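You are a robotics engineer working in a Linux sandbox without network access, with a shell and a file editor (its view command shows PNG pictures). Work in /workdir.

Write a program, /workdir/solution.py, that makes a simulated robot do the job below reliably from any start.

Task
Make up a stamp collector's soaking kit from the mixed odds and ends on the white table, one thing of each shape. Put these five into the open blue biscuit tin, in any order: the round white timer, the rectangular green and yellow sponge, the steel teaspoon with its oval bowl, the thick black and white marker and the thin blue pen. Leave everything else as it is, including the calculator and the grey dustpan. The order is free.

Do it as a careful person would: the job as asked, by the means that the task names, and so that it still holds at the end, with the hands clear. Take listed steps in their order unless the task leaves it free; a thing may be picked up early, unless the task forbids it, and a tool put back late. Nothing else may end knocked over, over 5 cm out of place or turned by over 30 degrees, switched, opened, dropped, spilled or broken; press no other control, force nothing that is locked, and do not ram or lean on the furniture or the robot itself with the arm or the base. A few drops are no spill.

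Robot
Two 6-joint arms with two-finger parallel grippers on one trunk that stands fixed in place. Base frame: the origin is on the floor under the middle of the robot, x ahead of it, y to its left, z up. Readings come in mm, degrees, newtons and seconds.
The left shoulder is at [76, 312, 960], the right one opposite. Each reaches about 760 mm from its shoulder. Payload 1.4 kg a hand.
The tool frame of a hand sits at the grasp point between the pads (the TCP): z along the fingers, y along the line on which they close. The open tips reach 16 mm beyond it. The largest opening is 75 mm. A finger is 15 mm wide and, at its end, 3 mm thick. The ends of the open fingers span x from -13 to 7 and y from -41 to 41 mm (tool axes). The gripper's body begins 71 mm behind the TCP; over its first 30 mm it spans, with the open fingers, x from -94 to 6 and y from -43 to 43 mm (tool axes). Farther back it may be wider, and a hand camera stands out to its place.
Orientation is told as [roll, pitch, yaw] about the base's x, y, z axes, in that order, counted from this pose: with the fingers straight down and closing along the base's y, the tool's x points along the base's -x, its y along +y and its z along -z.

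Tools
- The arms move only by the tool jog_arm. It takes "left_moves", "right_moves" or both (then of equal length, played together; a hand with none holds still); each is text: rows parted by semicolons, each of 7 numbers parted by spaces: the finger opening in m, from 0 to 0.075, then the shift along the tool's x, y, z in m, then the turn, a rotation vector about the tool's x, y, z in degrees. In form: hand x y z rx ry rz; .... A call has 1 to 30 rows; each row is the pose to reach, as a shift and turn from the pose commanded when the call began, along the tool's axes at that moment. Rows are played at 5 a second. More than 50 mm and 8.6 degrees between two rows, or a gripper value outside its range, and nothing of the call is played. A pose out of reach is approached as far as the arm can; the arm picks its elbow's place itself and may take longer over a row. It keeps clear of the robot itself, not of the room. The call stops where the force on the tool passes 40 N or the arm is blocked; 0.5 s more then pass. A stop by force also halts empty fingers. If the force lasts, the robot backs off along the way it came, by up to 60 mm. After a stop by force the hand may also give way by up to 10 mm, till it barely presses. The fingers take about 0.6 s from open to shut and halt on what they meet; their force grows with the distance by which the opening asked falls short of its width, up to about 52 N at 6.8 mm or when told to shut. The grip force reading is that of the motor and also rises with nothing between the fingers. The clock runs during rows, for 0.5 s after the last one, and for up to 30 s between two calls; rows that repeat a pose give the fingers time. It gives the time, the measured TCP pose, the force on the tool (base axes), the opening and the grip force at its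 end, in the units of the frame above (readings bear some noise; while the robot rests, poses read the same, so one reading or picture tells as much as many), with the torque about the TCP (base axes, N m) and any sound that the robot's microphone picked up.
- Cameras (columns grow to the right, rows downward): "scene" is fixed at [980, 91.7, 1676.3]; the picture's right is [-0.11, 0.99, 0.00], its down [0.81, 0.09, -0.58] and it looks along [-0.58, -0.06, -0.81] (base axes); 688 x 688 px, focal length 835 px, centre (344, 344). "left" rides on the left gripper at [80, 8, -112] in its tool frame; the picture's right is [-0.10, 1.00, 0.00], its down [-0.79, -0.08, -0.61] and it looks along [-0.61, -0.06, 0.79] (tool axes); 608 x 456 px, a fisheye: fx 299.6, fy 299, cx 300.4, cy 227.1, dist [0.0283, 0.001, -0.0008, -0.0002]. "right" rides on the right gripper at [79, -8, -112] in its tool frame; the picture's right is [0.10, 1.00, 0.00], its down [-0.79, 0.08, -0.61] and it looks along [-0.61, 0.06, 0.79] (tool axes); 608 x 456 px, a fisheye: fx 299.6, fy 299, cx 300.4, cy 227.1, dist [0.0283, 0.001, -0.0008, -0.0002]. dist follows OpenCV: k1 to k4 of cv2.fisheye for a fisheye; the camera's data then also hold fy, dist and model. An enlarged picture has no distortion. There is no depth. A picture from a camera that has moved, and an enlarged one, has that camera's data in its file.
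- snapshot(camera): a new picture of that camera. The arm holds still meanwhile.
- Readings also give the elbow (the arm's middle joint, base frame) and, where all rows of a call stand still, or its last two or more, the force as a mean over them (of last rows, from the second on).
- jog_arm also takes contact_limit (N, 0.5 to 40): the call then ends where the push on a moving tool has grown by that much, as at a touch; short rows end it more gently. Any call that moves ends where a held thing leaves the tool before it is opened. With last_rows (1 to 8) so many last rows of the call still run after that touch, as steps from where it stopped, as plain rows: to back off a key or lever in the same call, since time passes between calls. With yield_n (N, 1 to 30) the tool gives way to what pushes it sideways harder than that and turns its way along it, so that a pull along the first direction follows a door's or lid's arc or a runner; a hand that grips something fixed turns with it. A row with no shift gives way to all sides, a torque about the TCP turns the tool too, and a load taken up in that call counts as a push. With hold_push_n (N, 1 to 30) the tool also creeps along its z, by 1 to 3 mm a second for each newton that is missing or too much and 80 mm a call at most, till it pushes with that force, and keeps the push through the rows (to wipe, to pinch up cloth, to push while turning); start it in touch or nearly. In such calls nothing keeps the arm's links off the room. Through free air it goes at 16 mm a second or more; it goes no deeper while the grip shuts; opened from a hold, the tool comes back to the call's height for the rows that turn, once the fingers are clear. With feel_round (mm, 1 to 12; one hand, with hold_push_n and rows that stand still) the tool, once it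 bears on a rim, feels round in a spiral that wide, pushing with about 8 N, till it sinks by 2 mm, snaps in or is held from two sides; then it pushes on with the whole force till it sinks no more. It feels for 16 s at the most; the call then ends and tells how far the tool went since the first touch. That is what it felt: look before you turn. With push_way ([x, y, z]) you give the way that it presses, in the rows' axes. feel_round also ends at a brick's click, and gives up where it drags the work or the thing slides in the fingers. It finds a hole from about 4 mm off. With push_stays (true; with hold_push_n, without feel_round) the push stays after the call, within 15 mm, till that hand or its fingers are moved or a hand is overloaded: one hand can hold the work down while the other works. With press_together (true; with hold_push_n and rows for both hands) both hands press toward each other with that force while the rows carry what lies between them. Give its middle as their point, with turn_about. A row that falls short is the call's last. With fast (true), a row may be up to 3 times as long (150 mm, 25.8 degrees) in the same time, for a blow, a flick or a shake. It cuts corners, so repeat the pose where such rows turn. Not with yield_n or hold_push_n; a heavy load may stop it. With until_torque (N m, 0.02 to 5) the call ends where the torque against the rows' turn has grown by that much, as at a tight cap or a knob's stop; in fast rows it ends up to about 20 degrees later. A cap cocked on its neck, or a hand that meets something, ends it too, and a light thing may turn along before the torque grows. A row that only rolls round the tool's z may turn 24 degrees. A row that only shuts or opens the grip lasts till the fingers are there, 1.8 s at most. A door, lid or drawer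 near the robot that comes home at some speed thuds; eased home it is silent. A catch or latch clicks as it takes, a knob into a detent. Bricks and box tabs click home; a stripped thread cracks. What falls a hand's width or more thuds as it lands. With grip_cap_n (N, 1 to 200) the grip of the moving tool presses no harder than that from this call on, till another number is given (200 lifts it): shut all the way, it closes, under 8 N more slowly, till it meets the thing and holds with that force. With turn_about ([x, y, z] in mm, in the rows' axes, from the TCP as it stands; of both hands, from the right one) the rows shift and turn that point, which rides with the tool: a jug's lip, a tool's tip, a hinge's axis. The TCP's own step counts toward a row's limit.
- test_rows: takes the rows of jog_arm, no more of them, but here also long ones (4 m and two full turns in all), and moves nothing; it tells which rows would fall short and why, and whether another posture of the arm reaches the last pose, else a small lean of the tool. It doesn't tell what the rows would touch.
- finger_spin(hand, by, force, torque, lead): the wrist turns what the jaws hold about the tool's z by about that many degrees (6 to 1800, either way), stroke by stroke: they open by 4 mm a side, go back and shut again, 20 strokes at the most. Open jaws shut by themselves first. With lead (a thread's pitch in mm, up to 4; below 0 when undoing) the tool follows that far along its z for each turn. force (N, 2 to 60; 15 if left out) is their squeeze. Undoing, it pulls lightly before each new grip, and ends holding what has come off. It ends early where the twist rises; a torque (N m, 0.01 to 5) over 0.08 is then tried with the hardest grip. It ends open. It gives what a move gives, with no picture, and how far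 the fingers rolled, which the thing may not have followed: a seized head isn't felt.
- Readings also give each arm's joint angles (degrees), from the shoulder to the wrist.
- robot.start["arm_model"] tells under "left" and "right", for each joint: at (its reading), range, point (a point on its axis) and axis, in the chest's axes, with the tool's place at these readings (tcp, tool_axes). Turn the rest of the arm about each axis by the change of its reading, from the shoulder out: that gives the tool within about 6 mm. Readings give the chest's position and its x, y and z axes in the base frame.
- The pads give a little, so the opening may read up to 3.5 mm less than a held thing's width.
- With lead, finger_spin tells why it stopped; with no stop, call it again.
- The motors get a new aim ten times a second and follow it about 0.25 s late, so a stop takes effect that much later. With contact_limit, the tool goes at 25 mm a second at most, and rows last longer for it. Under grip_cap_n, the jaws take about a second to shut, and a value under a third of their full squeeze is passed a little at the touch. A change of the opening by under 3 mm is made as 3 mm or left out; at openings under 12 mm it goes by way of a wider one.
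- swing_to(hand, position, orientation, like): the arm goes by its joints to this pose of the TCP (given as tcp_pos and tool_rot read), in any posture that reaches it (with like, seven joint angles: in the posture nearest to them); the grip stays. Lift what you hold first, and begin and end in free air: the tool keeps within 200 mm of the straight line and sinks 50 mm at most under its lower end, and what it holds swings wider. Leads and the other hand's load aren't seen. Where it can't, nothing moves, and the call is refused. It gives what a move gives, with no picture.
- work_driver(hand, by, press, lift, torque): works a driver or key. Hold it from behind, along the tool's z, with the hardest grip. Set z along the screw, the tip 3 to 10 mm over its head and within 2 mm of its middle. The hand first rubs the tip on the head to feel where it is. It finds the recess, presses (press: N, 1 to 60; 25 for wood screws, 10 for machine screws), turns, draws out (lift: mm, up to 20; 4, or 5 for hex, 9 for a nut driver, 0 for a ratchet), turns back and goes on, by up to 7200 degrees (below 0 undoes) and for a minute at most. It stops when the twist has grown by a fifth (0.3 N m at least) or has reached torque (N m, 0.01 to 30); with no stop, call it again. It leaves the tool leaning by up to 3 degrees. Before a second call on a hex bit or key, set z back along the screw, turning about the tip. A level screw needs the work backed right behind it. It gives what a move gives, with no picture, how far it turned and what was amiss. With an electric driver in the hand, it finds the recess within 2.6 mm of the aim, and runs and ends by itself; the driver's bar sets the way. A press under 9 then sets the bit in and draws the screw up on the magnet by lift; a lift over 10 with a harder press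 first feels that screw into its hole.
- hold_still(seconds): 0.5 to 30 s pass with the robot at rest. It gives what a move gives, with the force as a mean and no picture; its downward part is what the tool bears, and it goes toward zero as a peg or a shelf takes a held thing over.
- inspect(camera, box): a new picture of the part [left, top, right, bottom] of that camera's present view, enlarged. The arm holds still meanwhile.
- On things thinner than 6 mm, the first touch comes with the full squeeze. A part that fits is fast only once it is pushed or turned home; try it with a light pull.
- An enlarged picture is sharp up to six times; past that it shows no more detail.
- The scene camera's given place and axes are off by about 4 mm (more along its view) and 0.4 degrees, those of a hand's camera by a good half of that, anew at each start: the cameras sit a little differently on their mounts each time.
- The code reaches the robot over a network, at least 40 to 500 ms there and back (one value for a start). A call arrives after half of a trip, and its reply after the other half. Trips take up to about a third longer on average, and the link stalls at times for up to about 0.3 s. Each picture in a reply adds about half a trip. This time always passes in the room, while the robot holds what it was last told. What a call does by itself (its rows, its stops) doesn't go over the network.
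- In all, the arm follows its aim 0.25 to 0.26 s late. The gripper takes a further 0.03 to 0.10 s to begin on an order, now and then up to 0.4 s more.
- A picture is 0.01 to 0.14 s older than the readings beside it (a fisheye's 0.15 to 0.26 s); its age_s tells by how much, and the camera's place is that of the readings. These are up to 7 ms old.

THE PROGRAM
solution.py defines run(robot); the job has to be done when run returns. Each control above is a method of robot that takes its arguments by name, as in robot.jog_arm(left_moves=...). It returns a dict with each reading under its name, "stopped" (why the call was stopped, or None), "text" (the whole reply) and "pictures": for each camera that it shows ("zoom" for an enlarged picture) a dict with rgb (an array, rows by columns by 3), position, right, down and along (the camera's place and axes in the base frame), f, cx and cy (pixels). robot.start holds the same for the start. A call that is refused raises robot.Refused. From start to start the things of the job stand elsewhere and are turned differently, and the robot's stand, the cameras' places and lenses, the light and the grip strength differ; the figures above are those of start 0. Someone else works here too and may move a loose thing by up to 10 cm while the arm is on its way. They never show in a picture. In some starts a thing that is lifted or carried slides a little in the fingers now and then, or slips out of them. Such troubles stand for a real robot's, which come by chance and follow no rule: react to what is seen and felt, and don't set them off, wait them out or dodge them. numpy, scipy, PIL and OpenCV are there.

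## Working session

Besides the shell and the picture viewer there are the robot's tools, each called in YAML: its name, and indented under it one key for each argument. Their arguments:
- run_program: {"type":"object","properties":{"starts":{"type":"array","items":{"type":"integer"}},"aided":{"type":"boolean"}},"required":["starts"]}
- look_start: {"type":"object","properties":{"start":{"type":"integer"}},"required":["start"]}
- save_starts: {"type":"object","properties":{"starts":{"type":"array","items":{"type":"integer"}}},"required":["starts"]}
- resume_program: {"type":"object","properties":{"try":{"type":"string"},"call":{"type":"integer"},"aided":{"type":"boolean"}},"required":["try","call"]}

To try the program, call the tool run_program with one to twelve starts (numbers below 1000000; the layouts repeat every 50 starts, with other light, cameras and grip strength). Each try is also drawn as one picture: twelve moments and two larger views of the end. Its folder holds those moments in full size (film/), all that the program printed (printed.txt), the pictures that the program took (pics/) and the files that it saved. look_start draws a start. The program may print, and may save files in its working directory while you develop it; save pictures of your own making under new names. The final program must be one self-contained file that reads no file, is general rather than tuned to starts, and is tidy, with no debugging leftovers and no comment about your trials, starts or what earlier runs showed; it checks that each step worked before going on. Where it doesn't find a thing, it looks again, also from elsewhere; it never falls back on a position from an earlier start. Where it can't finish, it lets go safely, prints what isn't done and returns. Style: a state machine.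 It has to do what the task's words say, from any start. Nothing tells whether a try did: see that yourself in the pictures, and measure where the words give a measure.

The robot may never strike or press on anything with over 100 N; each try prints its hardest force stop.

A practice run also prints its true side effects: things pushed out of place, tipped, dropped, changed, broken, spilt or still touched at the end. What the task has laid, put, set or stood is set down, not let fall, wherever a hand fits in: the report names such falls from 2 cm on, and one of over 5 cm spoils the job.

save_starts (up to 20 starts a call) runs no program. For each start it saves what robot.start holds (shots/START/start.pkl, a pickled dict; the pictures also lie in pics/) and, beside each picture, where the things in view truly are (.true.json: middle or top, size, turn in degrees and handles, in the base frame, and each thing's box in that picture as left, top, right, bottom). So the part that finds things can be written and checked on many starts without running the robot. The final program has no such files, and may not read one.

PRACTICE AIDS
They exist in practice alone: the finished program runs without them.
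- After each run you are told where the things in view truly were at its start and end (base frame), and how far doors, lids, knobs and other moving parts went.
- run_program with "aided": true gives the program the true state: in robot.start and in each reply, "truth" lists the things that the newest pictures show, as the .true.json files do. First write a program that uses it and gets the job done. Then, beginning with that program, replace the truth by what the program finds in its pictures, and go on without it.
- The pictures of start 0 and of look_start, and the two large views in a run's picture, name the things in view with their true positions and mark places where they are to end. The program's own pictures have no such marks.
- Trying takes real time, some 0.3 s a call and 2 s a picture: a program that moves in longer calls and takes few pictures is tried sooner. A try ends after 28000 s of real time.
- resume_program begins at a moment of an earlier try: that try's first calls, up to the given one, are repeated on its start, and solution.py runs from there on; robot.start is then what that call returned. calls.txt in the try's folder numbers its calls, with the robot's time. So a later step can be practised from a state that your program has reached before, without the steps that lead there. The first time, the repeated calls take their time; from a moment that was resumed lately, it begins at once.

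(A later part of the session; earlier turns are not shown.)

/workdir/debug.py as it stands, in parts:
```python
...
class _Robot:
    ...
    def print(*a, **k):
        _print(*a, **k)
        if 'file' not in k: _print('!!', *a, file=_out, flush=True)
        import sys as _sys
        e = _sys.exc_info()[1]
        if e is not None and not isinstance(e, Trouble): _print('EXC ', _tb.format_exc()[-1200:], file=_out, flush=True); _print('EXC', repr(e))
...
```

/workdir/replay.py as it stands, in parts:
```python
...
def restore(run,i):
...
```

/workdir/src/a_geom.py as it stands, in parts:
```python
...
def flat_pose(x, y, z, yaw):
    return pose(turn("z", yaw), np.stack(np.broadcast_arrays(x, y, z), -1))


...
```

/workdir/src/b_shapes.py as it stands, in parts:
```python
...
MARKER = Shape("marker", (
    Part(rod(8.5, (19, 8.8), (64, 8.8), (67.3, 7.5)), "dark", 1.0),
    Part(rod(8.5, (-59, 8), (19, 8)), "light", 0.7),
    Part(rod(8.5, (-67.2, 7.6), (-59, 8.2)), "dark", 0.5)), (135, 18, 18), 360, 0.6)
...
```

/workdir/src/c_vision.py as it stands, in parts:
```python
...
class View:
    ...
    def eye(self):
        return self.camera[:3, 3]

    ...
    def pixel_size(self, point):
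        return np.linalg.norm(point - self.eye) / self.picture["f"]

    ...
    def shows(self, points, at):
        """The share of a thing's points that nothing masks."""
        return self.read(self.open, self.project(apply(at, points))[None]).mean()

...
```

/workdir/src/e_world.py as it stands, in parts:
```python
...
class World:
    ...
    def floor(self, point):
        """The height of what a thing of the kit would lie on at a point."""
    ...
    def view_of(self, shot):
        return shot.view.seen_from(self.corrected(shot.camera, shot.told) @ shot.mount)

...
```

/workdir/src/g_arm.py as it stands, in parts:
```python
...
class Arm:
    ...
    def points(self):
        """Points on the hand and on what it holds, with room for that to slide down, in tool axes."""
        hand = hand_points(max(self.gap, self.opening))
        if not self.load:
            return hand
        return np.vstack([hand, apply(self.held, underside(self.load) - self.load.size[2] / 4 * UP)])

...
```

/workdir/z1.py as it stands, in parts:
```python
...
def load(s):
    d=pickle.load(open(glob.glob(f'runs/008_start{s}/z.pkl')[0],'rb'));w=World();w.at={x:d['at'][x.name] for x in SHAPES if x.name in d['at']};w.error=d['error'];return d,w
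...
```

```bash
cd /workdir && cat src/c_vision.py
```

```text
# ---------------------------------------------------------------- seeing

SHADED_CUES = ("light", "grey", "mouth", "finger")  # parts that may be lighter or darker than what is behind them


def disc(radius):
    """A round mask for growing and shrinking regions."""
    span = np.arange(-int(radius), int(radius) + 1)
    return (np.hypot(span[:, None], span) <= int(radius) + 0.5).astype(np.uint8)


class View:
    """A picture, the pose of its camera, and maps of how well each pixel suits each colour cue."""

    def __init__(self, picture, white=None):
        self.picture = picture
        u, _, vt = np.linalg.svd(np.c_[picture["right"], picture["down"], picture["along"]])
        self.camera = pose(u @ vt, picture["position"])
        rgb = cv2.GaussianBlur(picture["rgb"].astype(np.float32), (0, 0), 0.7)
        level = rgb.sum(2)
        self.open = cv2.erode((cv2.blur(level, (5, 5)) > 24).astype(np.float32), np.ones((5, 5)))
        self.white = np.median(rgb[level > np.percentile(level, 65)], axis=0) if white is None else white
        self.rgb = rgb / self.white
        self.cues = self.colour_cues()

    @property
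    def eye(self):
        return self.camera[:3, 3]

    def seen_from(self, camera):
        """The same picture for another camera pose, with a mask of its own."""
        other = copy(self)
        other.camera, other.open = camera, self.open.copy()
        return other

    def colour_cues(self):
        """For each cue, the maps that tell the inside of a part from what lies around it."""
        red, green, blue = cv2.split(np.log((self.rgb + 0.06) / 1.06))
        light = (red + green + blue) / 3
        plain = ramp(np.maximum(abs(blue - green), abs(red - green)), 0.4, 0.2)
        pixel = self.pixel_size(np.r_[self.eye[:2], TABLE])
        contrast = cv2.morphologyEx(light, cv2.MORPH_GRADIENT, disc(1))
        busy = cv2.morphologyEx(ramp(contrast, 0.11, 0.24), cv2.MORPH_CLOSE, disc(np.clip(3.5 / pixel, 1, 15)))
        steel = cv2.erode(busy, disc(1))
        blueness = ramp(np.minimum(blue - green, (blue - red) / 2), 0.1, 0.36)
        tray = 2 * ramp(light, -0.1, -0.7)
        inside = {
            "blue": blueness,
            "green": ramp(green - np.maximum(red, blue), 0.05, 0.3),
            "yellow": ramp(np.minimum(red, green) - blue, 0.15, 0.55),
            "teal": ramp(np.minimum(green, blue) - red, 0.15, 0.45) * ramp(blue - green, 0.35, 0.22),
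            "dark": ramp(light, -0.75, -1.25) * plain,
            "tray": tray * plain * ramp(light, -2.4, -2.0),
            "steel": steel,
            "light": ramp(light, -0.6, -0.3) * plain,
            "grey": ramp(light, -0.25, -0.5) * plain,
            "mouth": 1 - blueness,
            "finger": ramp(light, -0.7, -1.2),
            "table": ramp(light, -0.42, -0.3) * plain * (1 - busy),
        }
        outside = {**inside, **dict.fromkeys(SHADED_CUES, red), "dark": light, "tray": tray,
                   "steel": np.maximum(steel, 1 - ramp(light, -0.85, -0.65) * plain)}
        return {cue: (inside[cue], outside[cue]) for cue in inside}

    def pixel_size(self, point):
        return np.linalg.norm(point - self.eye) / self.picture["f"]

    def project(self, points):
        p = self.picture
        q = (points - self.eye) @ self.camera[:3, :3]
        if p.get("model") == "fisheye":
            radius = np.hypot(q[..., 0], q[..., 1]) + 1e-9
            angle = np.minimum(np.arctan2(radius, q[..., 2]), 1.6)
            scale = angle * (1 + sum(k * angle ** (2 * i + 2) for i, k in enumerate(p["dist"]))) / radius
        else:
            scale = 1 / np.maximum(q[..., 2], 1e-3)
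        return np.stack([p["cx"] - 0.5 + p["f"] * scale * q[..., 0],
                         p["cy"] - 0.5 + p.get("fy", p["f"]) * scale * q[..., 1]], -1).astype(np.float32)

    def box_around(self, points):
        """A square of the picture that shows points with a margin."""
        pixels, size = self.project(points), np.array(self.open.shape[::-1])
        side = np.clip(1.5 * np.ptp(pixels, axis=0).max(), size.max() / 5, size.min())
        corner = np.clip((pixels.min(0) + pixels.max(0) - side) / 2, 0, size - side)
        return [int(value) for value in (*corner, *(corner + side))]

    def cover(self, points, margin):
        """The pixels that a convex body takes up."""
        hull = cv2.convexHull(np.clip(self.project(points), -5000, 5000).astype(np.int32))
        mask = cv2.fillConvexPoly(np.zeros_like(self.open), hull, 1.0)
        return cv2.polylines(mask, [hull], True, 1.0, 2 * margin)

    def shows(self, points, at):
        """The share of a thing's points that nothing masks."""
        return self.read(self.open, self.project(apply(at, points))[None]).mean()

    def block(self, points, margin=3):
        self.open *= 1 - self.cover(points, margin)

    @staticmethod
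    def read(image, pixels):
        return cv2.remap(image, pixels, None, cv2.INTER_LINEAR)


Outline = namedtuple("Outline", "part points normals")


class Sighting(namedtuple("Sighting", "pose rows gaps match shown")):
    """A fitted pose, its linearised edge gaps, how well its outline matches and how much of that is in view."""

    @property
    def merit(self):
        return self.match * min(self.shown, 0.5 + 0.3 * self.shown)

    def beats(self, level):
        """Whether the match passes a level, which rises when little of the outline is in view."""
        return self.shown > 0.22 and self.match > level + max(0.5 - self.shown, 0.0)


def edge_strength(cue, own, other, inner, outer):
    """How much the step from the inner to the outer samples of a cue's two maps looks like a part's border."""
    if cue in SHADED_CUES:
        step = abs(other[inner] - other[outer])
        return own[inner] * step / (step + 0.08)
    if cue == "dark":
        return own[inner] * ramp(other[outer] - other[inner], 0.05, 0.4)
    return np.clip(own[inner] - other[outer], 0, 1)


def outlines(shape, at, eye, spacing):
    """Points on the visible border of each part, with outward normals square to the line of sight."""
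    clouds = [apply(at, part.points) for part in shape.parts]
    ahead = unit(np.vstack(clouds).mean(0) - eye)
    across = unit(np.cross(ahead, [0.31, 0.83, 0.47]))
    axes = np.c_[across, np.cross(ahead, across), ahead]
    depth = np.linalg.norm(clouds[0].mean(0) - eye)

    def flatten(points):
        q = (points - eye) @ axes
        return (depth * q[:, :2] / np.maximum(q[:, 2:], 1.0)).astype(np.float32)

    order = np.argsort([np.linalg.norm(cloud.mean(0) - eye) for cloud in clouds])
    found, nearer = [], []
    for i in order:
        flat = flatten(clouds[i])
        loop = cv2.convexHull(flat, returnPoints=False).ravel()
        corners = clouds[i][np.r_[loop, loop[0]]]
        run = np.r_[0, np.cumsum(np.linalg.norm(np.diff(flat[np.r_[loop, loop[0]]], axis=0), axis=1))]
        count = int(np.clip(run[-1] / spacing, 8, 300 / spacing))
        along = (np.arange(count) + 0.5) * run[-1] / count
        points = np.stack([np.interp(along, run, corners[:, k]) for k in range(3)], 1)
        side = np.searchsorted(run, along) - 1
        normals = unit(np.cross(corners[side + 1] - corners[side], points - eye))
        normals *= np.sign(np.sum(normals * (points - clouds[i].mean(0))))
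        keep = np.ones(count, bool)
        for hull in nearer:
            keep &= [cv2.pointPolygonTest(hull, tuple(p), True) < 0 for p in flatten(points - 1.5 * normals).tolist()]
        nearer.append(flat[loop])
        if keep.sum() >= 3:
            part = shape.parts[i]._replace(weight=shape.parts[i].weight * min(2 * keep.mean(), 1.0))
            found.append(Outline(part, points[keep], normals[keep]))
    return found


def candidates(view, shape, area, base, yaws):
    """The level poses on a surface at height base whose outline suits the picture, the best first."""
    cell = max(2.0, shape.size[1] / 45)
    pad = int(1.3 * shape.size[0] / 2 / cell + shape.size[2] / cell) + 6
    height = base + shape.parts[0].points[:, 2].mean()
    tiles = np.ceil((area[1] - area[0]) / np.clip(4000 * cell / shape.size[2], 130, 400)).astype(int)
    extent = (area[1] - area[0]) / tiles
    nx, ny = np.ceil(extent / cell).astype(int)
    found = []
    for corner in area[0] + grid(range(tiles[0]), range(tiles[1])) * extent:
        middle = corner + extent / 2
        spots = corner + cell * grid(range(-pad, nx + pad), range(-pad, ny + pad))
        pixels = view.project(np.c_[spots, np.full(len(spots), height)]).reshape(nx + 2 * pad, ny + 2 * pad, 2)
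        seen = view.read(view.open, pixels) > 0.99
        if not seen.any():
            continue
        maps = {part.cue: [np.where(seen, view.read(image, pixels), np.nan) for image in view.cues[part.cue]]
                for part in shape.parts}

        def windows(points):
            rays = points - view.eye
            spot = view.eye[:2] + rays[:, :2] * (height - view.eye[2]) / rays[:, 2:]
            cells = np.clip(np.round((spot - middle) / cell).astype(int) + pad, 0, 2 * pad)
            return [np.s_[i:i + nx, j:j + ny] for i, j in cells]

        best, best_yaw = np.zeros((nx, ny), np.float32), np.zeros((nx, ny))
        for yaw in yaws:
            score, weights = np.zeros((nx, ny), np.float32), 0.0
            for part, points, normals in outlines(shape, flat_pose(*middle, base, yaw), view.eye, 9.0):
                inset = min(2.5 * cell, 0.35 * np.ptp(part.points[:, 1]))
                total = np.zeros((nx, ny), np.float32)
                for i, o in zip(windows(points - inset * normals), windows(points + 2.2 * cell * normals)):
                    total += np.fmax(edge_strength(part.cue, *maps[part.cue], i, o), 0)
                score += part.weight * np.sqrt(total / len(points))
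                weights += part.weight
            score /= weights
            best_yaw[score > best] = yaw
            best = np.maximum(best, score)
        peaks = np.argwhere((best == cv2.dilate(best, np.ones((11, 11)))) & (best > 0.35))
        found += [(best[i, j], flat_pose(*(corner + cell * np.array([i, j])), base, best_yaw[i, j])) for i, j in peaks]
    return [at for _, at in sorted(found, key=lambda item: -item[0])]


def edges(view, outline, reach):
    """For each outline point: how far outward the border lies, how clear it is, and whether it is in view."""
    part, points, normals = outline
    step = max(0.5 * view.pixel_size(points.mean(0)), 0.35)
    half = int(np.ceil(reach / step)) + 5
    offsets = step * np.arange(-half, half + 1)
    pixels = view.project(points[:, None] + offsets[:, None] * normals[:, None])
    own, other, rgb, seen = (view.read(image, pixels) for image in (*view.cues[part.cue], view.rgb, view.open))
    strength = edge_strength(part.cue, own, other, np.s_[:, :-6], np.s_[:, 6:])
    strength *= np.minimum(seen[:, :-6], seen[:, 6:]) > 0.99
    slope = np.linalg.norm(rgb[:, 4:-2] - rgb[:, 2:-4], axis=2)
    offsets = offsets[3:-3]
    peak = np.argmax(strength * np.exp(-0.3 * (offsets / reach) ** 2), 1)
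    slope *= abs(offsets - offsets[peak, None]) < 4.5 * step
    crest = np.maximum(slope - 0.7 * slope.max(1, keepdims=True), 0) + 1e-12
    return (crest @ offsets / crest.sum(1), strength[np.arange(len(points)), peak],
            seen[:, half - 3:half + 4].min(1) > 0.99)


def fit(view, shape, guess, spread):
    """Moves a pose until the shape's outline lies on the picture's edges; spread is the prior of its twist."""
    at = guess
    pixel = view.pixel_size(guess[:3, 3])
    noise = max(0.6 * pixel, 0.5)
    for reach in (16.0, 12.0)[:int(shape.size[1] // 90)] + (9.0, 7.0, 5.0, 4.0, 3.0, 2.5, 2.5):
        rows, gaps, match, weights, shown = [], [], 0.0, 1e-9, []
        for outline in outlines(shape, at, view.eye, 3.0):
            part, points, normals = outline
            gap, strength, seen = edges(view, outline, max(min(reach, 0.6 * np.ptp(part.points[:, 1])), 1.5 * pixel))
            trust = ramp(strength, 0.2, 0.55) * seen
            root = np.sqrt(part.weight * trust / (1 + (gap / max(reach / 2.5, noise)) ** 2))
            rows.append(root[:, None] * np.c_[np.radians(np.cross(points - at[:3, 3], normals)), normals])
            gaps.append(root * gap)
            on_edge = trust * ramp(abs(gap), 2 * noise + 1, noise + 0.5)
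            match += part.weight * np.sqrt(on_edge.mean() * seen.mean())
            weights += part.weight * seen.mean()
            shown += list(seen)
        if not rows:
            return Sighting(at, np.zeros((0, 6)), np.zeros(0), 0.0, 0.0)
        rows, gaps = np.vstack(rows) / (2.5 * noise), np.concatenate(gaps) / (2.5 * noise)
        prior = np.diag(1 / np.square(spread))
        move = np.linalg.solve(rows.T @ rows + prior, rows.T @ gaps + prior @ twist_between(at, guess))
        at = nudged(at, move)
    return Sighting(at, rows, gaps - rows @ move, (match / weights) ** 2, float(np.mean(shown)))
```

```bash
cd /workdir && cat mont.py; cat replay.py; python3 - <<'EOF'
import cv2,numpy as np
ims=[cv2.imread('/workdir/runs/053_start245/look%03d.jpg'%i) for i in (37,38,39,43,44,50)]
cv2.imwrite('/workdir/pics/xb.png',np.vstack([np.hstack(ims[:3]),np.hstack(ims[3:])]))
EOF
```

```text
import sys
from PIL import Image
def mont(files,out,cols=2,size=None):
    ims=[Image.open(f).convert('RGB') if isinstance(f,str) else Image.fromarray(f) for f in files]
    if size: ims=[i.resize((size,int(size*i.height/i.width))) for i in ims]
    w=max(i.width for i in ims);h=max(i.height for i in ims)
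    rows=(len(ims)+cols-1)//cols
    M=Image.new('RGB',(w*cols,h*rows))
    for k,i in enumerate(ims): M.paste(i,(w*(k%cols),h*(k//cols)))
    M.save(out)
if __name__=='__main__':
    mont(sys.argv[3:],'/workdir/pics/m.png',int(sys.argv[1]),int(sys.argv[2]) or None)
from lib import *
BY={s.name:s for s in SHAPES}
def restore(run,i):
    s=pickle.load(open(f'runs/{run}/shots.pkl','rb'))[i] if isinstance(run,str) else run[i]
    w=World();w.at={BY[k]:v.copy() for k,v in s['at'].items()};w.error={k:v.copy() for k,v in s['error'].items()};w.covariance=s['cov'].copy();w.bare=s['bare'].copy()
    for k,i in s.get('form',{}).items(): w.form[BY[k]]=((BY[k],)+OTHER_FORMS.get(BY[k],()))[i]
    w.touched={BY[k] for k in s.get('touched',())}
    v=View(s['picture'])
    if s['camera']!='scene': v=v.seen_from(s['mount']);v.open=s['open'].astype('f4')
    return w,Shot(s['camera'],v,s['told'],s['mount'],None),s
```

View /workdir/pics/xb.png

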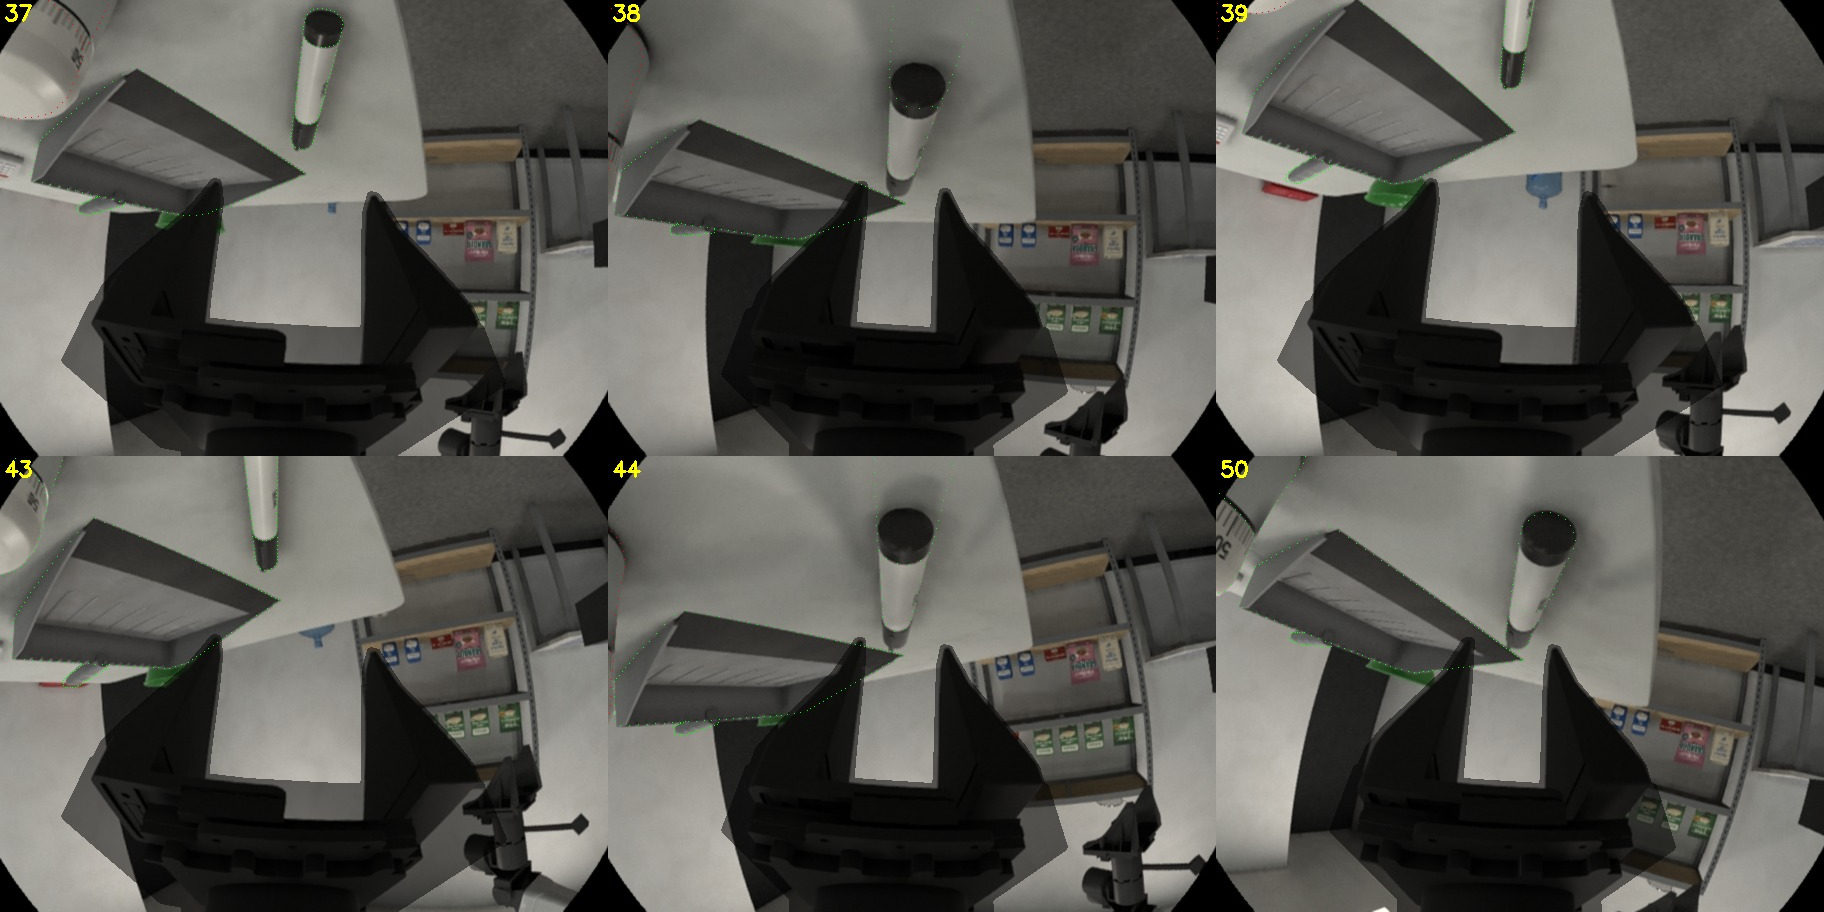

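```bash
cd /workdir && grep -n "" runs/053_start142/out.txt | sed 's/  */ /g; s/ J \[.*//' | cut -c1-260 | grep -B22 -A30 "met something 71" | grep -v "fingers [1-9]"; echo; echo ======; grep -n "" runs/053_start195/out.txt | sed 's/  */ /g; s/ J \[.*//' | cut -c1-260 | grep -B14 -A22 "met something 77" | grep -v "fingers [1-9]"
```

```text
275: look#52 right +mark0.64/0.4 +dust0.69/0.9 err [ 3. 2.1 -0.2 -9.8 -6.4 -3.3] TRUE tin [688.0, -146.0, 792.0]
276:[368] CHOOSE marker
277: grip marker right cost 1.5 TIN xyz [448. 38. 766.] post [42. 22. 29.] slack 144 bank -4 open 38 standoff 0
278:[368] APPROACH marker
279: travel miss [-0.7 -0.2 0.2 -2.5 -1. -4.3] goal post [ 35. 409. 66. 42. 21. 32.] slack 152 now [ 34. 411. 70. 43. 22. 32.]
280: look#53 right +time0.93/0.3 +mark0.62/0.7 +dust0.68/0.9 err [ 3.3 2.3 0.4 -9.9 -3.9 -3. ] TRUE tin [688.0, -146.0, 792.0]
281:[370] AIM marker
282: lower -8/0 14/16 12/16 18/16 15/16 14/14 9/9 8/5 4/4 -> left 0.1 lat(tool) [ 1. 0.6 -1.1] rot [-0.2 0.3 0.2] F [-1.4, -1.8, 1.6] at [447. 40. 793.]
283: look#54 right +time0.75/0.4 +mark0.51/0.9 +dust0.73/0.6 err [ 3.3 1.7 0.5 -9.3 -2.6 -2.2] TRUE tin [688.0, -146.0, 792.0]
284:[380] GRIP marker
285: lower 12/11 7/6 4/4 2/4 1/4 1/4 -> left 1.6 lat(tool) [-1.8 -1.6 2. ] rot [ 0.4 -0.7 -0.3] F [1.3, 1.3, 3.2] at [451. 43. 768.]
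286: fingers 0.0 -> 16.0 force 26.7 moved [ 0.3 -1. -0.6]
287:[387] LIFT marker
288: held [0. 0. 0. 0. 0. 0.] match 0.41 shown 0.64 n 9 gap 16.0
289: look#55 right +dust0.70/0.9 err [ 3.3 1.8 0.4 -8.9 -3.1 -3.9] TRUE tin [688.0, -146.0, 792.0]
290:[390] CARRY marker
291: travel miss [-0.2 -0.1 0.1 6.7 1.7 1.9] goal post [ 11. 577. 66. 48. -1. 4.] slack -4 now [ 11. 570. 64. 48. -1. 3.]
292: held [0. 0. 0. 0. 0. 0.] match 0.54 shown 0.76 n 9 gap 16.0
293: look#56 right +bisc1.00/0.4 +spon0.96/0.5 +pen0.98/0.4 +dust0.56/0.5 -teas0.13/0.4 err [ 3.6 0.3 -0.2 -4.6 -2.1 -1.5] TRUE tin [688.0, -146.0, 792.0]
294: place cost 5.5 fall 13 [ -6. -34. 0.] xyz [ 703. -179. 782.] post [46. 2. 2.] slack 16
295:[393] SET_DOWN marker
296: lower 2/0 20/16 7/16 3/16 1/16 -6/-33 -> left 71.4 lat(tool) [ 2.9 0.1 -3. ] rot [-0.2 1.6 -0.1] F [-11.6, -2.8, -0.6] at [ 698. -180. 853.]
297:!! set_down, marker: the hand met something 71 mm early
298:[399] RECOVER marker
299: fingers 0.0 -> 16.0 force 31.3 moved [0.1 0. 0.2]
300:[400] CARRY marker
301: travel miss [ 0.3 -0.5 0.1 1. 0.8 6.5] goal post [ 11. 568. 66. 46. -1. 4.] slack 3 now [ 11. 569. 61. 46. -1. 4.]
302: held [0. 0. 0. 0. 0. 0.] match 0.44 shown 0.76 n 9 gap 16.0
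303: look#57 right +bisc0.86/0.6 +spon0.96/0.8 +pen0.90/0.6 +dust0.48/0.5 -teas0.20/0.6 err [ 3.7 0.5 -1.5 -8.4 -3.2 -1.8] TRUE tin [692.0, -146.0, 792.0]
304: place cost 7.2 fall 14 [ -2. -34. 0.] xyz [ 706. -178. 783.] post [46. 2. 2.] slack 9
305:[404] SET_DOWN marker
306: lower -7/0 6/16 14/16 8/16 3/16 2/16 -3/-22 -> left 64.6 lat(tool) [-2.1 0.3 2.2] rot [-0.2 -0.9 -0.1] F [-4.3, -0.7, 1.0] at [ 709. -177. 848.]
307:!! set_down, marker: the hand met something 65 mm early
308:[411] RECOVER marker
309: fingers 0.0 -> 16.0 force 30.7 moved [0. 0. 0.]
310:[412] CARRY marker
311: travel miss [-0. -0. 0.2 0.7 0. 1.1] goal post [ 1. 442. -18. 47. -2. 3.] slack 142 now [ 1. 441. -19. 47. -2. 3.]
312: held [0. 0. 0. 0. 0. 0.] match 0.37 shown 0.68 n 9 gap 16.0
313: look#58 right +bisc0.72/0.8 err [ 2.1 4.5 -0.5 -10.5 4.7 4.3] TRUE tin [700.0, -147.0, 792.0]
314: place cost 0.0 fall 0 RELAY xyz [ 584. -306. 765.] post [46. 1. 1.] slack 154
315:[418] SET_DOWN marker
316: lower 1/0 14/13 10/7 -0/4 -0/4 0/4 0/4 0/4 -0/-14 -> left 8.8 lat(tool) [-0.7 0.3 0.7] rot [-0. 0. 0.] F [3.0, 0.7, -2.4] at [ 585. -306. 774.]
319:[429] VERIFY marker
321: look#59 right +bisc0.53/0.7 +mark0.51/1.0 err [ 1.3 4.8 -0.7 -12.9 2.9 8.1] TRUE tin [700.0, -147.0, 792.0]
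322:[433] CHOOSE marker
323: grip timer right cost 0.6 TIN xyz [496. -69. 772.] post [40. 0. 0.] slack 164 bank 0 open 75 standoff 0
324:[433] APPROACH timer
325: travel miss [ 0.3 0.6 0.2 -4.6 2.3 -3.5] goal post [ 28. 404. 33. 45. -0. 1.] slack 169 now [ 27. 406. 36. 45. -1. 2.]
326: reloc timer [489. -65. 750.] was [501. -67. 749.] 0.93/1.0 
327: look#60 right +bisc0.96/0.8 +time0.93/1.0 +dust0.71/0.8 err [ 3.4 0.6 -1.8 -7.2 -1.3 -0.6] TRUE tin [700.0, -147.0, 792.0]

======
311: look#58 right +time0.75/0.7 +mark0.51/1.0 +dust0.61/0.8 err [ -0.3 3.7 0.4 -18.8 -4.3 -16. ] TRUE tin [698.0, -124.0, 792.0]
312:[422] GRIP marker
313: lower 10/10 4/6 2/5 6/4 7/4 -2/2 2/3 0/2 -> left -3.1 lat(tool) [-1.4 -0.2 1.5] rot [ 0. -0.4 -0.1] F [-3.7, -2.8, 3.0] at [448. 83. 762.]
314: fingers 0.0 -> 15.9 force 27.9 moved [ 0.2 -0.2 -0.1]
315:[431] LIFT marker
316: held [0. 0. 0. 0. 0. 0.] match 0.29 shown 0.70 n 9 gap 15.9
317: look#59 right +time0.75/0.6 +dust0.58/0.9 err [ -0.7 4. 0.2 -21.3 3.4 -17.6] TRUE tin [698.0, -124.0, 792.0]
318:[434] CARRY marker
319: travel miss [ 0.3 -0.8 -0.1 1.9 -0.7 3.2] goal post [ 14. 572. 77. 51. -6. 8.] slack 2 now [ 14. 572. 75. 50. -7. 8.]
320: held [0. 0. 0. 0. 0. 0.] match 0.36 shown 0.52 n 9 gap 15.8
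321: look#60 right +bisc0.83/0.5 +spon0.87/1.0 +pen0.99/0.8 +dust0.56/0.5 +teas0.80/0.5 err [ 0.9 3.3 0.1 -16.7 1.7 -14.8] TRUE tin [698.0, -124.0, 792.0]
322: place cost 4.2 fall 13 [ 2. -38. 0.] xyz [ 695. -161. 782.] post [47. -7. 9.] slack 19
323:[437] SET_DOWN marker
324: lower 31/16 1/16 2/16 -12/-24 -> left 77.0 lat(tool) [ 0.8 -2. -0.2] rot [ 0.5 -0.2 -0.1] F [-9.4, -3.0, -1.1] at [ 695. -163. 859.]
325:!! set_down, marker: the hand met something 77 mm early
326:[441] RECOVER marker
327: fingers 0.0 -> 15.8 force 26.4 moved [-0. 0. 0.3]
328:[442] CARRY marker
329: travel miss [ 0.3 -0.5 0. 0.7 0.9 3.1] goal post [ 15. 569. 75. 50. -8. 9.] slack 5 now [ 15. 569. 72. 49. -8. 9.]
330: held [0. 0. 0. 0. 0. 0.] match 0.41 shown 0.52 n 9 gap 15.8
331: look#61 right +bisc0.83/0.5 +spon0.87/1.0 +pen0.98/0.8 +dust0.53/0.5 +teas0.79/0.5 err [ 0.8 3. -0.2 -14.2 -1.6 -12.3] TRUE tin [699.0, -124.0, 792.0]
332: place cost 4.2 fall 13 [ 2. -38. 0.] xyz [ 695. -161. 782.] post [47. -7. 9.] slack 21
333:[445] SET_DOWN marker
334: lower 27/16 6/16 2/16 -0/16 -8/-34 -> left 71.4 lat(tool) [ 5.2 -1. -5.1] rot [-0.5 2.6 -0.3] F [-17.3, -4.7, -1.5] at [ 689. -164. 854.]
335:!! set_down, marker: the hand met something 71 mm early
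336:[450] RECOVER marker
337: fingers 0.0 -> 15.8 force 26.4 moved [-0.8 0.5 -0.3]
338:[451] CARRY marker
339: travel miss [ 0. -2.2 -0.4 2.1 -1.2 -7.3] goal post [ -0. 449. -12. 49. -0. 1.] slack 137 now [ -0. 452. -1. 47. -0. 1.]
340: held [0. 0. 0. 0. 0. 0.] match 0.32 shown 0.69 n 9 gap 15.8
341: look#62 right +bisc0.84/0.9 err [ 0.3 4.7 0. -13.2 4.3 -7.3] TRUE tin [701.0, -124.0, 792.0]
342: place cost 0.0 fall 0 RELAY xyz [ 591. -306. 765.] post [46. 1. 1.] slack 146
343:[454] SET_DOWN marker
344: lower -2/0 3/16 18/15 10/8 3/4 1/4 3/4 0/4 0/4 -> left 3.3 lat(tool) [-1.2 -0.3 1.2] rot [-0.1 -0.6 -0. ] F [-6.4, 0.6, 5.5] at [ 593. -306. 768.]
347:[465] VERIFY marker
```

```bash
cd /workdir && python3 - <<'EOF'
import cv2,numpy as np
ims=[cv2.imread('/workdir/runs/053_start142/look%03d.jpg'%i) for i in (53,54,56)]+[cv2.imread('/workdir/runs/053_start195/look%03d.jpg'%i) for i in (57,58,60)]
cv2.imwrite('/workdir/pics/xb.png',np.vstack([np.hstack(ims[:3]),np.hstack(ims[3:])]))
EOF
grep -n "" runs/053_start195/out.txt | sed 's/  */ /g; s/ J \[.*//; s/ lat(tool).* at / at /' | cut -c1-200 | awk '/grip marker/{f=1} f' | grep -v "fingers [3-9]\|travel miss" | head -118
```

```text
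160: grip marker left cost 6.5 RELAY xyz [702. 172. 774.] post [ 35. -23. -82.] slack 12 bank 32 open 38 standoff 0
161:[214] APPROACH marker
163: look#30 left +bisc0.73/0.6 +mark0.97/1.0 -dust0.65/0.6 err [ 0.4 -0.4 -2. -2.9 -5.7 -3.3] TRUE tin [698.0, -124.0, 792.0]
164:[218] AIM marker
165: lower 19/16 6/10 5/7 4/5 4/4 5/4 -> left 0.4 at [702. 172. 801.]
166: look#31 left +mark0.86/1.0 +dust0.68/0.6 err [ 2.8 -4.5 -2.6 -7.4 -4.9 1. ] TRUE tin [698.0, -124.0, 792.0]
167: look#32 left +mark0.81/1.0 +dust0.73/0.6 err [ 2.8 -4.8 -2.5 -7.9 -5.7 0.7] TRUE tin [698.0, -124.0, 792.0]
168: look#33 left +mark0.73/1.0 +dust0.77/0.6 err [ 2.7 -4.9 -2.5 -7.6 -6.4 -0. ] TRUE tin [698.0, -124.0, 792.0]
169:[230] GRIP marker
170: lower 1/0 -3/8 0/9 13/8 4/4 1/4 -1/4 -> left 3.8 at [693. 173. 777.]
171: fingers 26 -> 26.4 force 0.1 moved [-0.5 -0.4 -2. ]
172: STOP stopped in row 1 (left hand): the held thing left the tool; the commanded pose is now the measured one | time_s: 327.8 left_tcp_pos: [700.7, 180.1, 770.2] left_tool_rot: [30.6, -26.4, -101.9
173:!! grip, marker: the left arm was stopped: stopped in row 1 (left hand): the held thing left the tool; the commanded pose is now the measured one
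174:[240] RECOVER marker
175: fingers 0.0 -> 0.0 force 42.8 moved [-0.3 -0.5 -0.5]
178: look#34 left +bisc0.89/0.9 -dust0.82/0.7 -mark0.38/0.8 err [ 1.7 -2.5 -2.2 -6.4 -3.6 0.4] TRUE tin [698.0, -124.0, 792.0]
179:[246] CHOOSE marker
180:[246] SEARCH marker
182: reloc marker [746. 167. 754.] was None 0.72/1.0 zoom
183: look#35 scene +bisc0.73/1.0 +spon0.94/0.7 +time0.84/1.0 +pen0.92/0.9 +dust0.81/0.7 +teas0.62/1.0 +mark0.72/1.0 err [-0.1 0.1 -0.4 1.1 -4.1 -3. ] TRUE tin [698.0, -124.0, 792.0]
184:[249] CHOOSE marker
185: grip marker left cost 16.6 RELAY xyz [732. 169. 773.] post [ 54. -4. -81.] slack 23 bank 52 open 29 standoff 32
186:[249] APPROACH marker
188: look#36 left +bisc0.81/0.2 +time0.86/0.5 +mark0.87/1.0 -dust0.74/0.6 err [ 1.5 -0.8 -1.6 -4.6 -4.5 1.4] TRUE tin [698.0, -124.0, 792.0]
189:[252] AIM marker
190: lower 9/16 14/14 10/8 2/4 5/4 5/3 -> left -1.6 at [706. 179. 817.]
191: look#37 left +time0.95/0.4 +mark0.65/0.9 -dust0.78/0.5 err [ 0.6 -2.2 -1.8 -4.9 -6.4 1.8] TRUE tin [698.0, -124.0, 792.0]
192:[259] REACH_IN marker
193: lower 12/8 3/4 -0/4 5/4 -> left 0.7 at [707. 179. 798.]
194: lower 11/8 1/1 2/3 3/3 2/2 -> left 0.3 at [731. 170. 779.]
195: fingers 21 -> 21.4 force 0.0 moved [-0.2 -0. -0.1]
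196: lower 3/2 2/2 1/1 -> left -10.5 at [739. 167. 773.]
197: fingers 0.0 -> 0.0 force 5.7 moved [ 1.5 -1.2 2. ]
198:[275] LIFT marker
199:!! lift, marker: not held: the fingers stand at 0 mm
200:[275] RECOVER marker
201: fingers 0.0 -> 0.0 force 5.9 moved [ 0. 0.1 -0.2]
204: reloc marker [760. 164. 750.] was None 0.91/1.0 
205: look#38 left +bisc0.80/0.3 +time0.72/0.4 -dust0.81/0.6 +mark0.91/1.0 err [ 1.3 -0.6 -1.5 -5.6 -5.7 -0.6] TRUE tin [698.0, -124.0, 792.0]
206:[281] CHOOSE marker
207:!! choose, marker: no way to grip it and to lay it down
208:[281] RECOVER marker
212: reloc marker [759. 165. 750.] was None 0.91/1.0 
213: look#39 left +bisc0.80/0.3 +time0.75/0.4 -dust0.83/0.6 +mark0.91/1.0 err [ 1.3 -0.7 -1.4 -6.9 -6.7 -1.3] TRUE tin [698.0, -124.0, 792.0]
214:[286] CHOOSE marker
215:!! choose, marker: no way to grip it and to lay it down
216:[286] RECOVER marker
220: reloc marker [758. 165. 750.] was None 0.91/1.0 
221: look#40 left +bisc0.81/0.3 +time0.79/0.4 -dust0.83/0.6 +mark0.91/1.0 err [ 1.3 -0.8 -1.3 -7.7 -6.6 -1.3] TRUE tin [698.0, -124.0, 792.0]
222:[291] CHOOSE marker
223:!! choose, marker: no way to grip it and to lay it down
224:[291] RECOVER marker
228: reloc marker [757. 165. 750.] was None 0.92/1.0 
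229: look#41 left +bisc0.82/0.3 +time0.78/0.4 -dust0.82/0.6 +mark0.92/1.0 err [ 1.3 -0.9 -1. -8.8 -6.8 -1.5] TRUE tin [698.0, -124.0, 792.0]
230:[296] CHOOSE marker
231: grip marker left cost 27.1 RELAY xyz [741. 167. 768.] post [ 60. 4. -82.] slack 28 bank 60 open 29 standoff 32
232:[296] APPROACH marker
234: look#42 left +time0.63/0.7 +mark0.90/1.0 -dust0.83/0.6 err [ 1.2 -1.6 0. -12.6 -8.3 -2.4] TRUE tin [698.0, -124.0, 792.0]
235:[298] AIM marker
236: lower 2/16 15/16 9/16 19/16 22/15 7/6 4/4 2/4 2/3 2/2 -> left -0.5 at [711. 168. 814.]
237: look#43 left +mark0.92/0.9 +dust0.89/0.5 err [ 2.1 -6.5 0.1 -18. -11.6 0.6] TRUE tin [698.0, -124.0, 792.0]
238: look#44 left +mark0.75/0.9 +dust0.88/0.5 err [ 2.3 -7.3 0.5 -19.2 -13.2 -0.2] TRUE tin [698.0, -124.0, 792.0]
239:[311] REACH_IN marker
240: lower 7/8 3/5 4/4 1/4 7/4 -> left -2.6 at [708. 171. 791.]
241: lower 6/4 3/2 3/2 4/1 -2/-2 -> left -0.8 at [737. 165. 777.]
242: fingers 21 -> 21.4 force 0.1 moved [0.9 0.5 0.6]
243: lower 0/2 4/3 1/1 1/1 -> left -6.8 at [743. 165. 773.]
244: fingers 0.0 -> 0.0 force 0.1 moved [0.7 0.5 0.3]
245:[329] LIFT marker
246:!! lift, marker: not held: the fingers stand at 0 mm
247:[329] RECOVER marker
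248: fingers 0.0 -> 0.0 force 0.0 moved [ 0. 0.2 -0.3]
251: reloc marker [772. 155. 754.] was None 0.91/0.9 
252: look#45 left +time0.61/0.7 +dust0.86/0.6 +mark0.92/0.9 err [ 1.6 -6.4 0.9 -22.6 -17.2 -3.3] TRUE tin [698.0, -124.0, 792.0]
253:[336] CHOOSE marker
254: grip marker left cost 21.7 RELAY xyz [754. 175. 772.] post [ 62. -10. -83.] slack 2 bank 60 open 29 standoff 32
255:[336] APPROACH marker
257: look#46 left +bisc0.79/0.2 +time0.94/0.5 +mark0.77/0.9 -dust0.62/0.7 err [ 2. -3. 1.4 -24. -9. 1.4] TRUE tin [698.0, -124.0, 792.0]
258:[339] AIM marker
259: lower 23/0 -10/15 16/16 15/13 14/7 2/4 -1/2 1/3 2/2 -> left 0.3 at [723. 198. 814.]
260: look#47 left +mark0.83/0.9 -dust0.55/0.7 err [ 1.9 -3.1 1.5 -22.2 -9.2 2. ] TRUE tin [698.0, -124.0, 792.0]
261:[349] REACH_IN marker
262: lower 11/9 9/4 2/2 -> left -0.2 at [722. 198. 792.]
263: lower 2/6 10/7 -1/0 2/3 2/2 -> left 0.2 at [748. 187. 778.]
264: fingers 21 -> 21.2 force 0.1 moved [-0.1 -0.2 -0.5]
265: lower 5/2 1/-1 -0/-1 -> left -10.5 at [756. 183. 772.]
266: fingers 0.0 -> 14.8 force 28.7 moved [ 0.6 -0.7 1.4]
267:[364] LIFT marker
268: held [ 0. -0.1 0.3 4.2 0.5 3.1] match 0.97 shown 0.60 n 9 gap 14.5
269: look#48 left +time0.95/0.7 -dust0.69/0.5 err [ 1.9 -2.7 1.1 -22.2 -7.8 1.8] TRUE tin [698.0, -124.0, 792.0]
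270:[366] CARRY marker
272: held [-0. -0.4 -0.1 -0.1 0.1 1.2] match 0.92 shown 0.60 n 9 gap 14.5
273: look#49 left +bisc0.87/0.9 +time0.72/0.5 +dust1.00/0.3 err [ 0.5 -2.8 -1.3 -6.6 -8.3 -4.6] TRUE tin [698.0, -124.0, 792.0]
275: held [0. 0. 0. 0. 0. 0.] match 0.58 shown 0.61 n 9 gap 14.5
276: look#50 left +time0.89/0.8 +dust0.63/0.3 err [ -0.5 -3.2 -2. -6.1 -7.1 -11.9] TRUE tin [698.0, -124.0, 792.0]
277: place cost 2.3 fall 0 RELAY xyz [476. 100. 773.] post [ 5. 21. 75.] slack 56
278:[373] SET_DOWN marker
279: lower 2/9 4/8 6/6 4/4 4/4 4/4 3/4 2/2 -> left -6.4 at [476. 99. 766.]
282:[383] VERIFY marker
284: look#51 left +time0.89/0.7 +mark0.79/1.0 +dust0.80/0.5 err [ -0.4 -2.8 -2.1 -5.2 -8.6 -10.4] TRUE tin [698.0, -124.0, 792.0]
285:[387] CHOOSE marker
287: grip marker right cost 1.0 TIN xyz [479. 113. 765.] post [46. 5. 5.] slack 82 bank 0 open 38 standoff 0
288:[389] APPROACH marker
290: reloc marker [461. 119. 742.] was [483. 118. 745.] 0.86/1.0 
291: look#52 right +time0.64/0.6 +mark0.86/1.0 +dust0.71/0.9 err [ -1. 3.4 0.3 -17.3 -0.4 -20.7] TRUE tin [698.0, -124.0, 792.0]
292:[391] AIM marker
293: lower -0/0 14/16 8/13 11/10 7/5 3/4 2/3 3/2 -> left -1.6 at [472. 109. 791.]
294: reloc marker [445. 78. 748.] was [477. 114. 748.] 0.64/0.6 zoom
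295: look#53 right +time0.77/0.4 +mark0.66/0.6 +dust0.62/0.9 err [ -1.1 3.7 0.2 -16.9 -3.8 -19.2] TRUE tin [698.0, -124.0, 792.0]
296:!! aim, marker: it has moved
297:[401] RECOVER marker
301: look#54 right +mark0.65/0.4 +dust0.69/1.0 err [ -1.1 3.4 0.2 -20. -0.6 -23.3] TRUE tin [698.0, -124.0, 792.0]
302:[407] CHOOSE marker
303: grip marker right cost 1.0 TIN xyz [444. 77. 765.] post [46. 5. 5.] slack 126 bank 0 open 38 standoff 0
304:[407] APPROACH marker
306: look#55 right +time0.74/0.9 +mark0.49/0.8 +dust0.72/0.9 err [ -1.2 3.6 0.5 -15.8 1.1 -19.6] TRUE tin [698.0, -124.0, 792.0]
307:[409] AIM marker
308: lower -15/0 17/16 12/16 17/16 9/10 10/7 3/4 5/4 -> left -0.7 at [447. 79. 792.]
```

View /workdir/pics/xb.png

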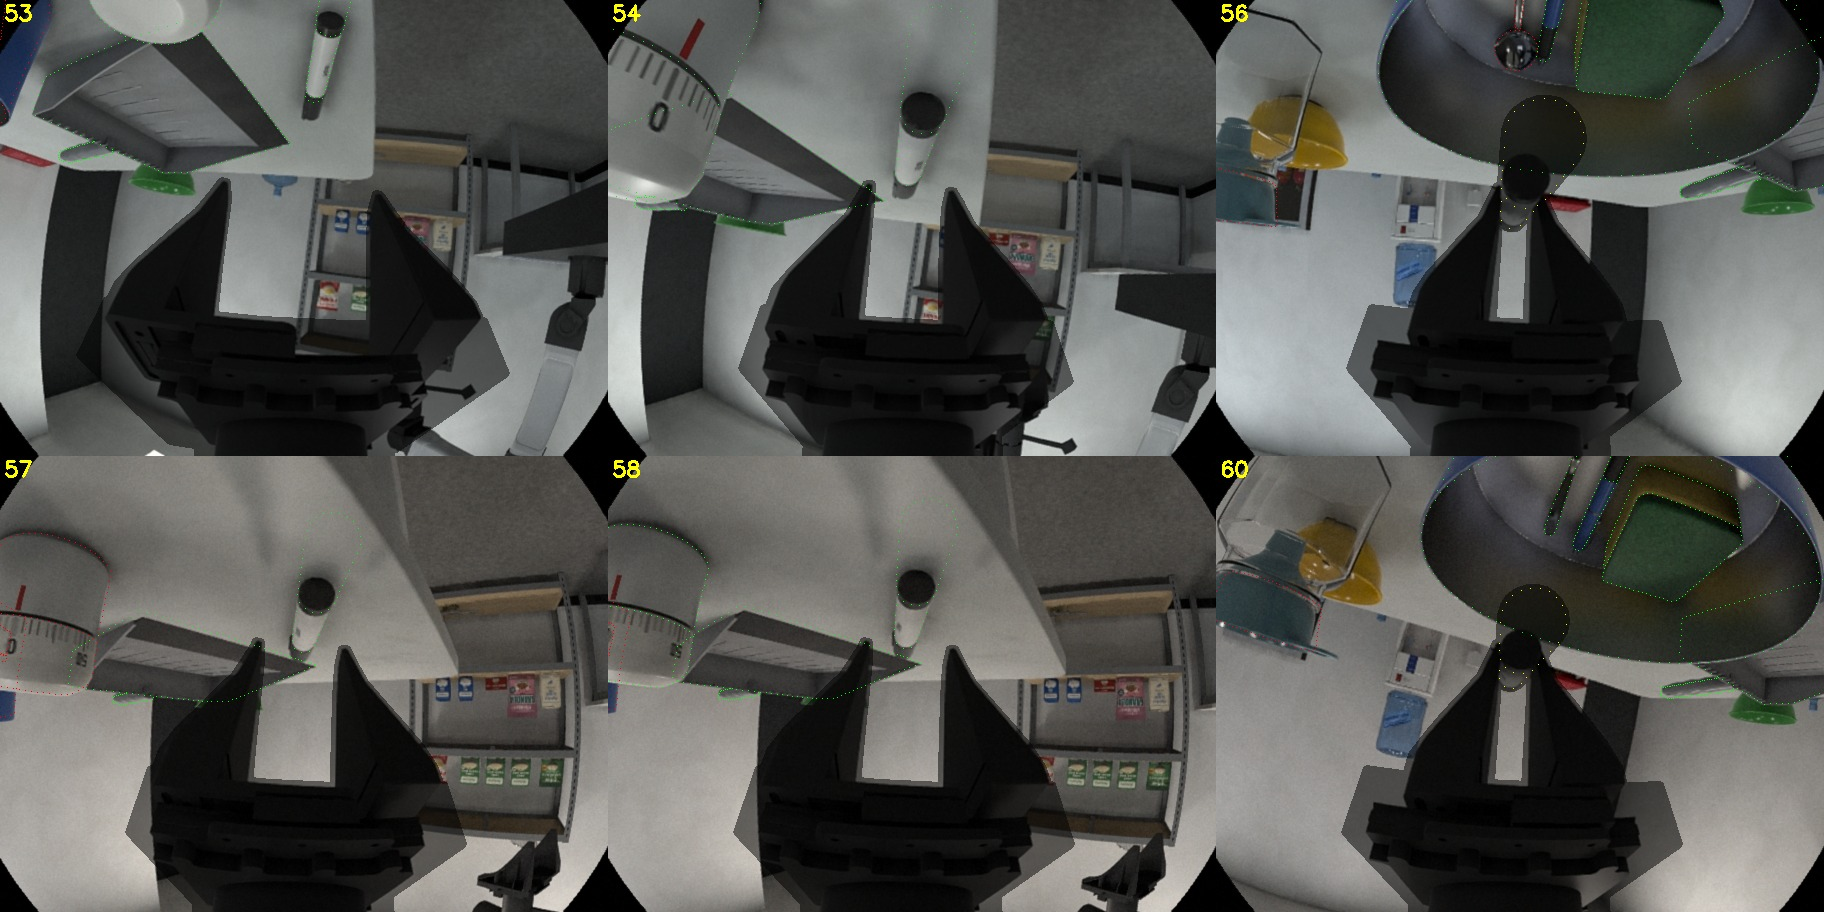

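```bash
cd /workdir && cat > mk_marker_set.py <<'EOF'
from replay import *
import os
out=[]
for f in sorted(glob.glob('runs/0[45]*/shots.pkl')):
    try: S=pickle.load(open(f,'rb'))
    except Exception as e: continue
    run=f.split('/')[1]
    if run[:3] in ('050','051','052'): continue
    for i,s in enumerate(S):
        t=s.get('truth',{}).get('marker pen')
        if not t or 'marker' not in s['wanted'] or s['load'] or 'biscuit tin' not in s['at']: continue
        c=np.array(t['centre'])
        if c[2]>766 or np.hypot(*(c[:2]-s['at']['biscuit tin'][:2,3]))<110: continue
        if s['camera']=='scene' : continue
        w,sh,_=restore(S,i); v=w.view_of(sh)
        at=flat_pose(c[0],c[1],w.floor(c),t['yaw'])
        if v.shows(MARKER.points(np.eye(4)),at)<.3 or v.pixel_size(c)>1.2: continue
        s=dict(s); s['bare']=np.zeros((1,1),bool); s['open']=s['open']; s['run']=run; s['i']=i; s['true']=at
        out.append(s)
print(len(out)); pickle.dump(out,open('/tmp/marker_set.pkl','wb'))
EOF
python3 mk_marker_set.py; ls -la /tmp/marker_set.pkl; free -g | head -2; df -h /tmp /workdir | cat
```

```text
0
-rw-r--r-- 1 agent agent 5 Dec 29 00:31 /tmp/marker_set.pkl
               total        used        free      shared  buff/cache   available
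Mem:               3           0           0           0           3           3
Filesystem      Size  Used Avail Use% Mounted on
/dev/vda        252G   17G   65G  21% /
/dev/vda        252G   17G   65G  21% /
```

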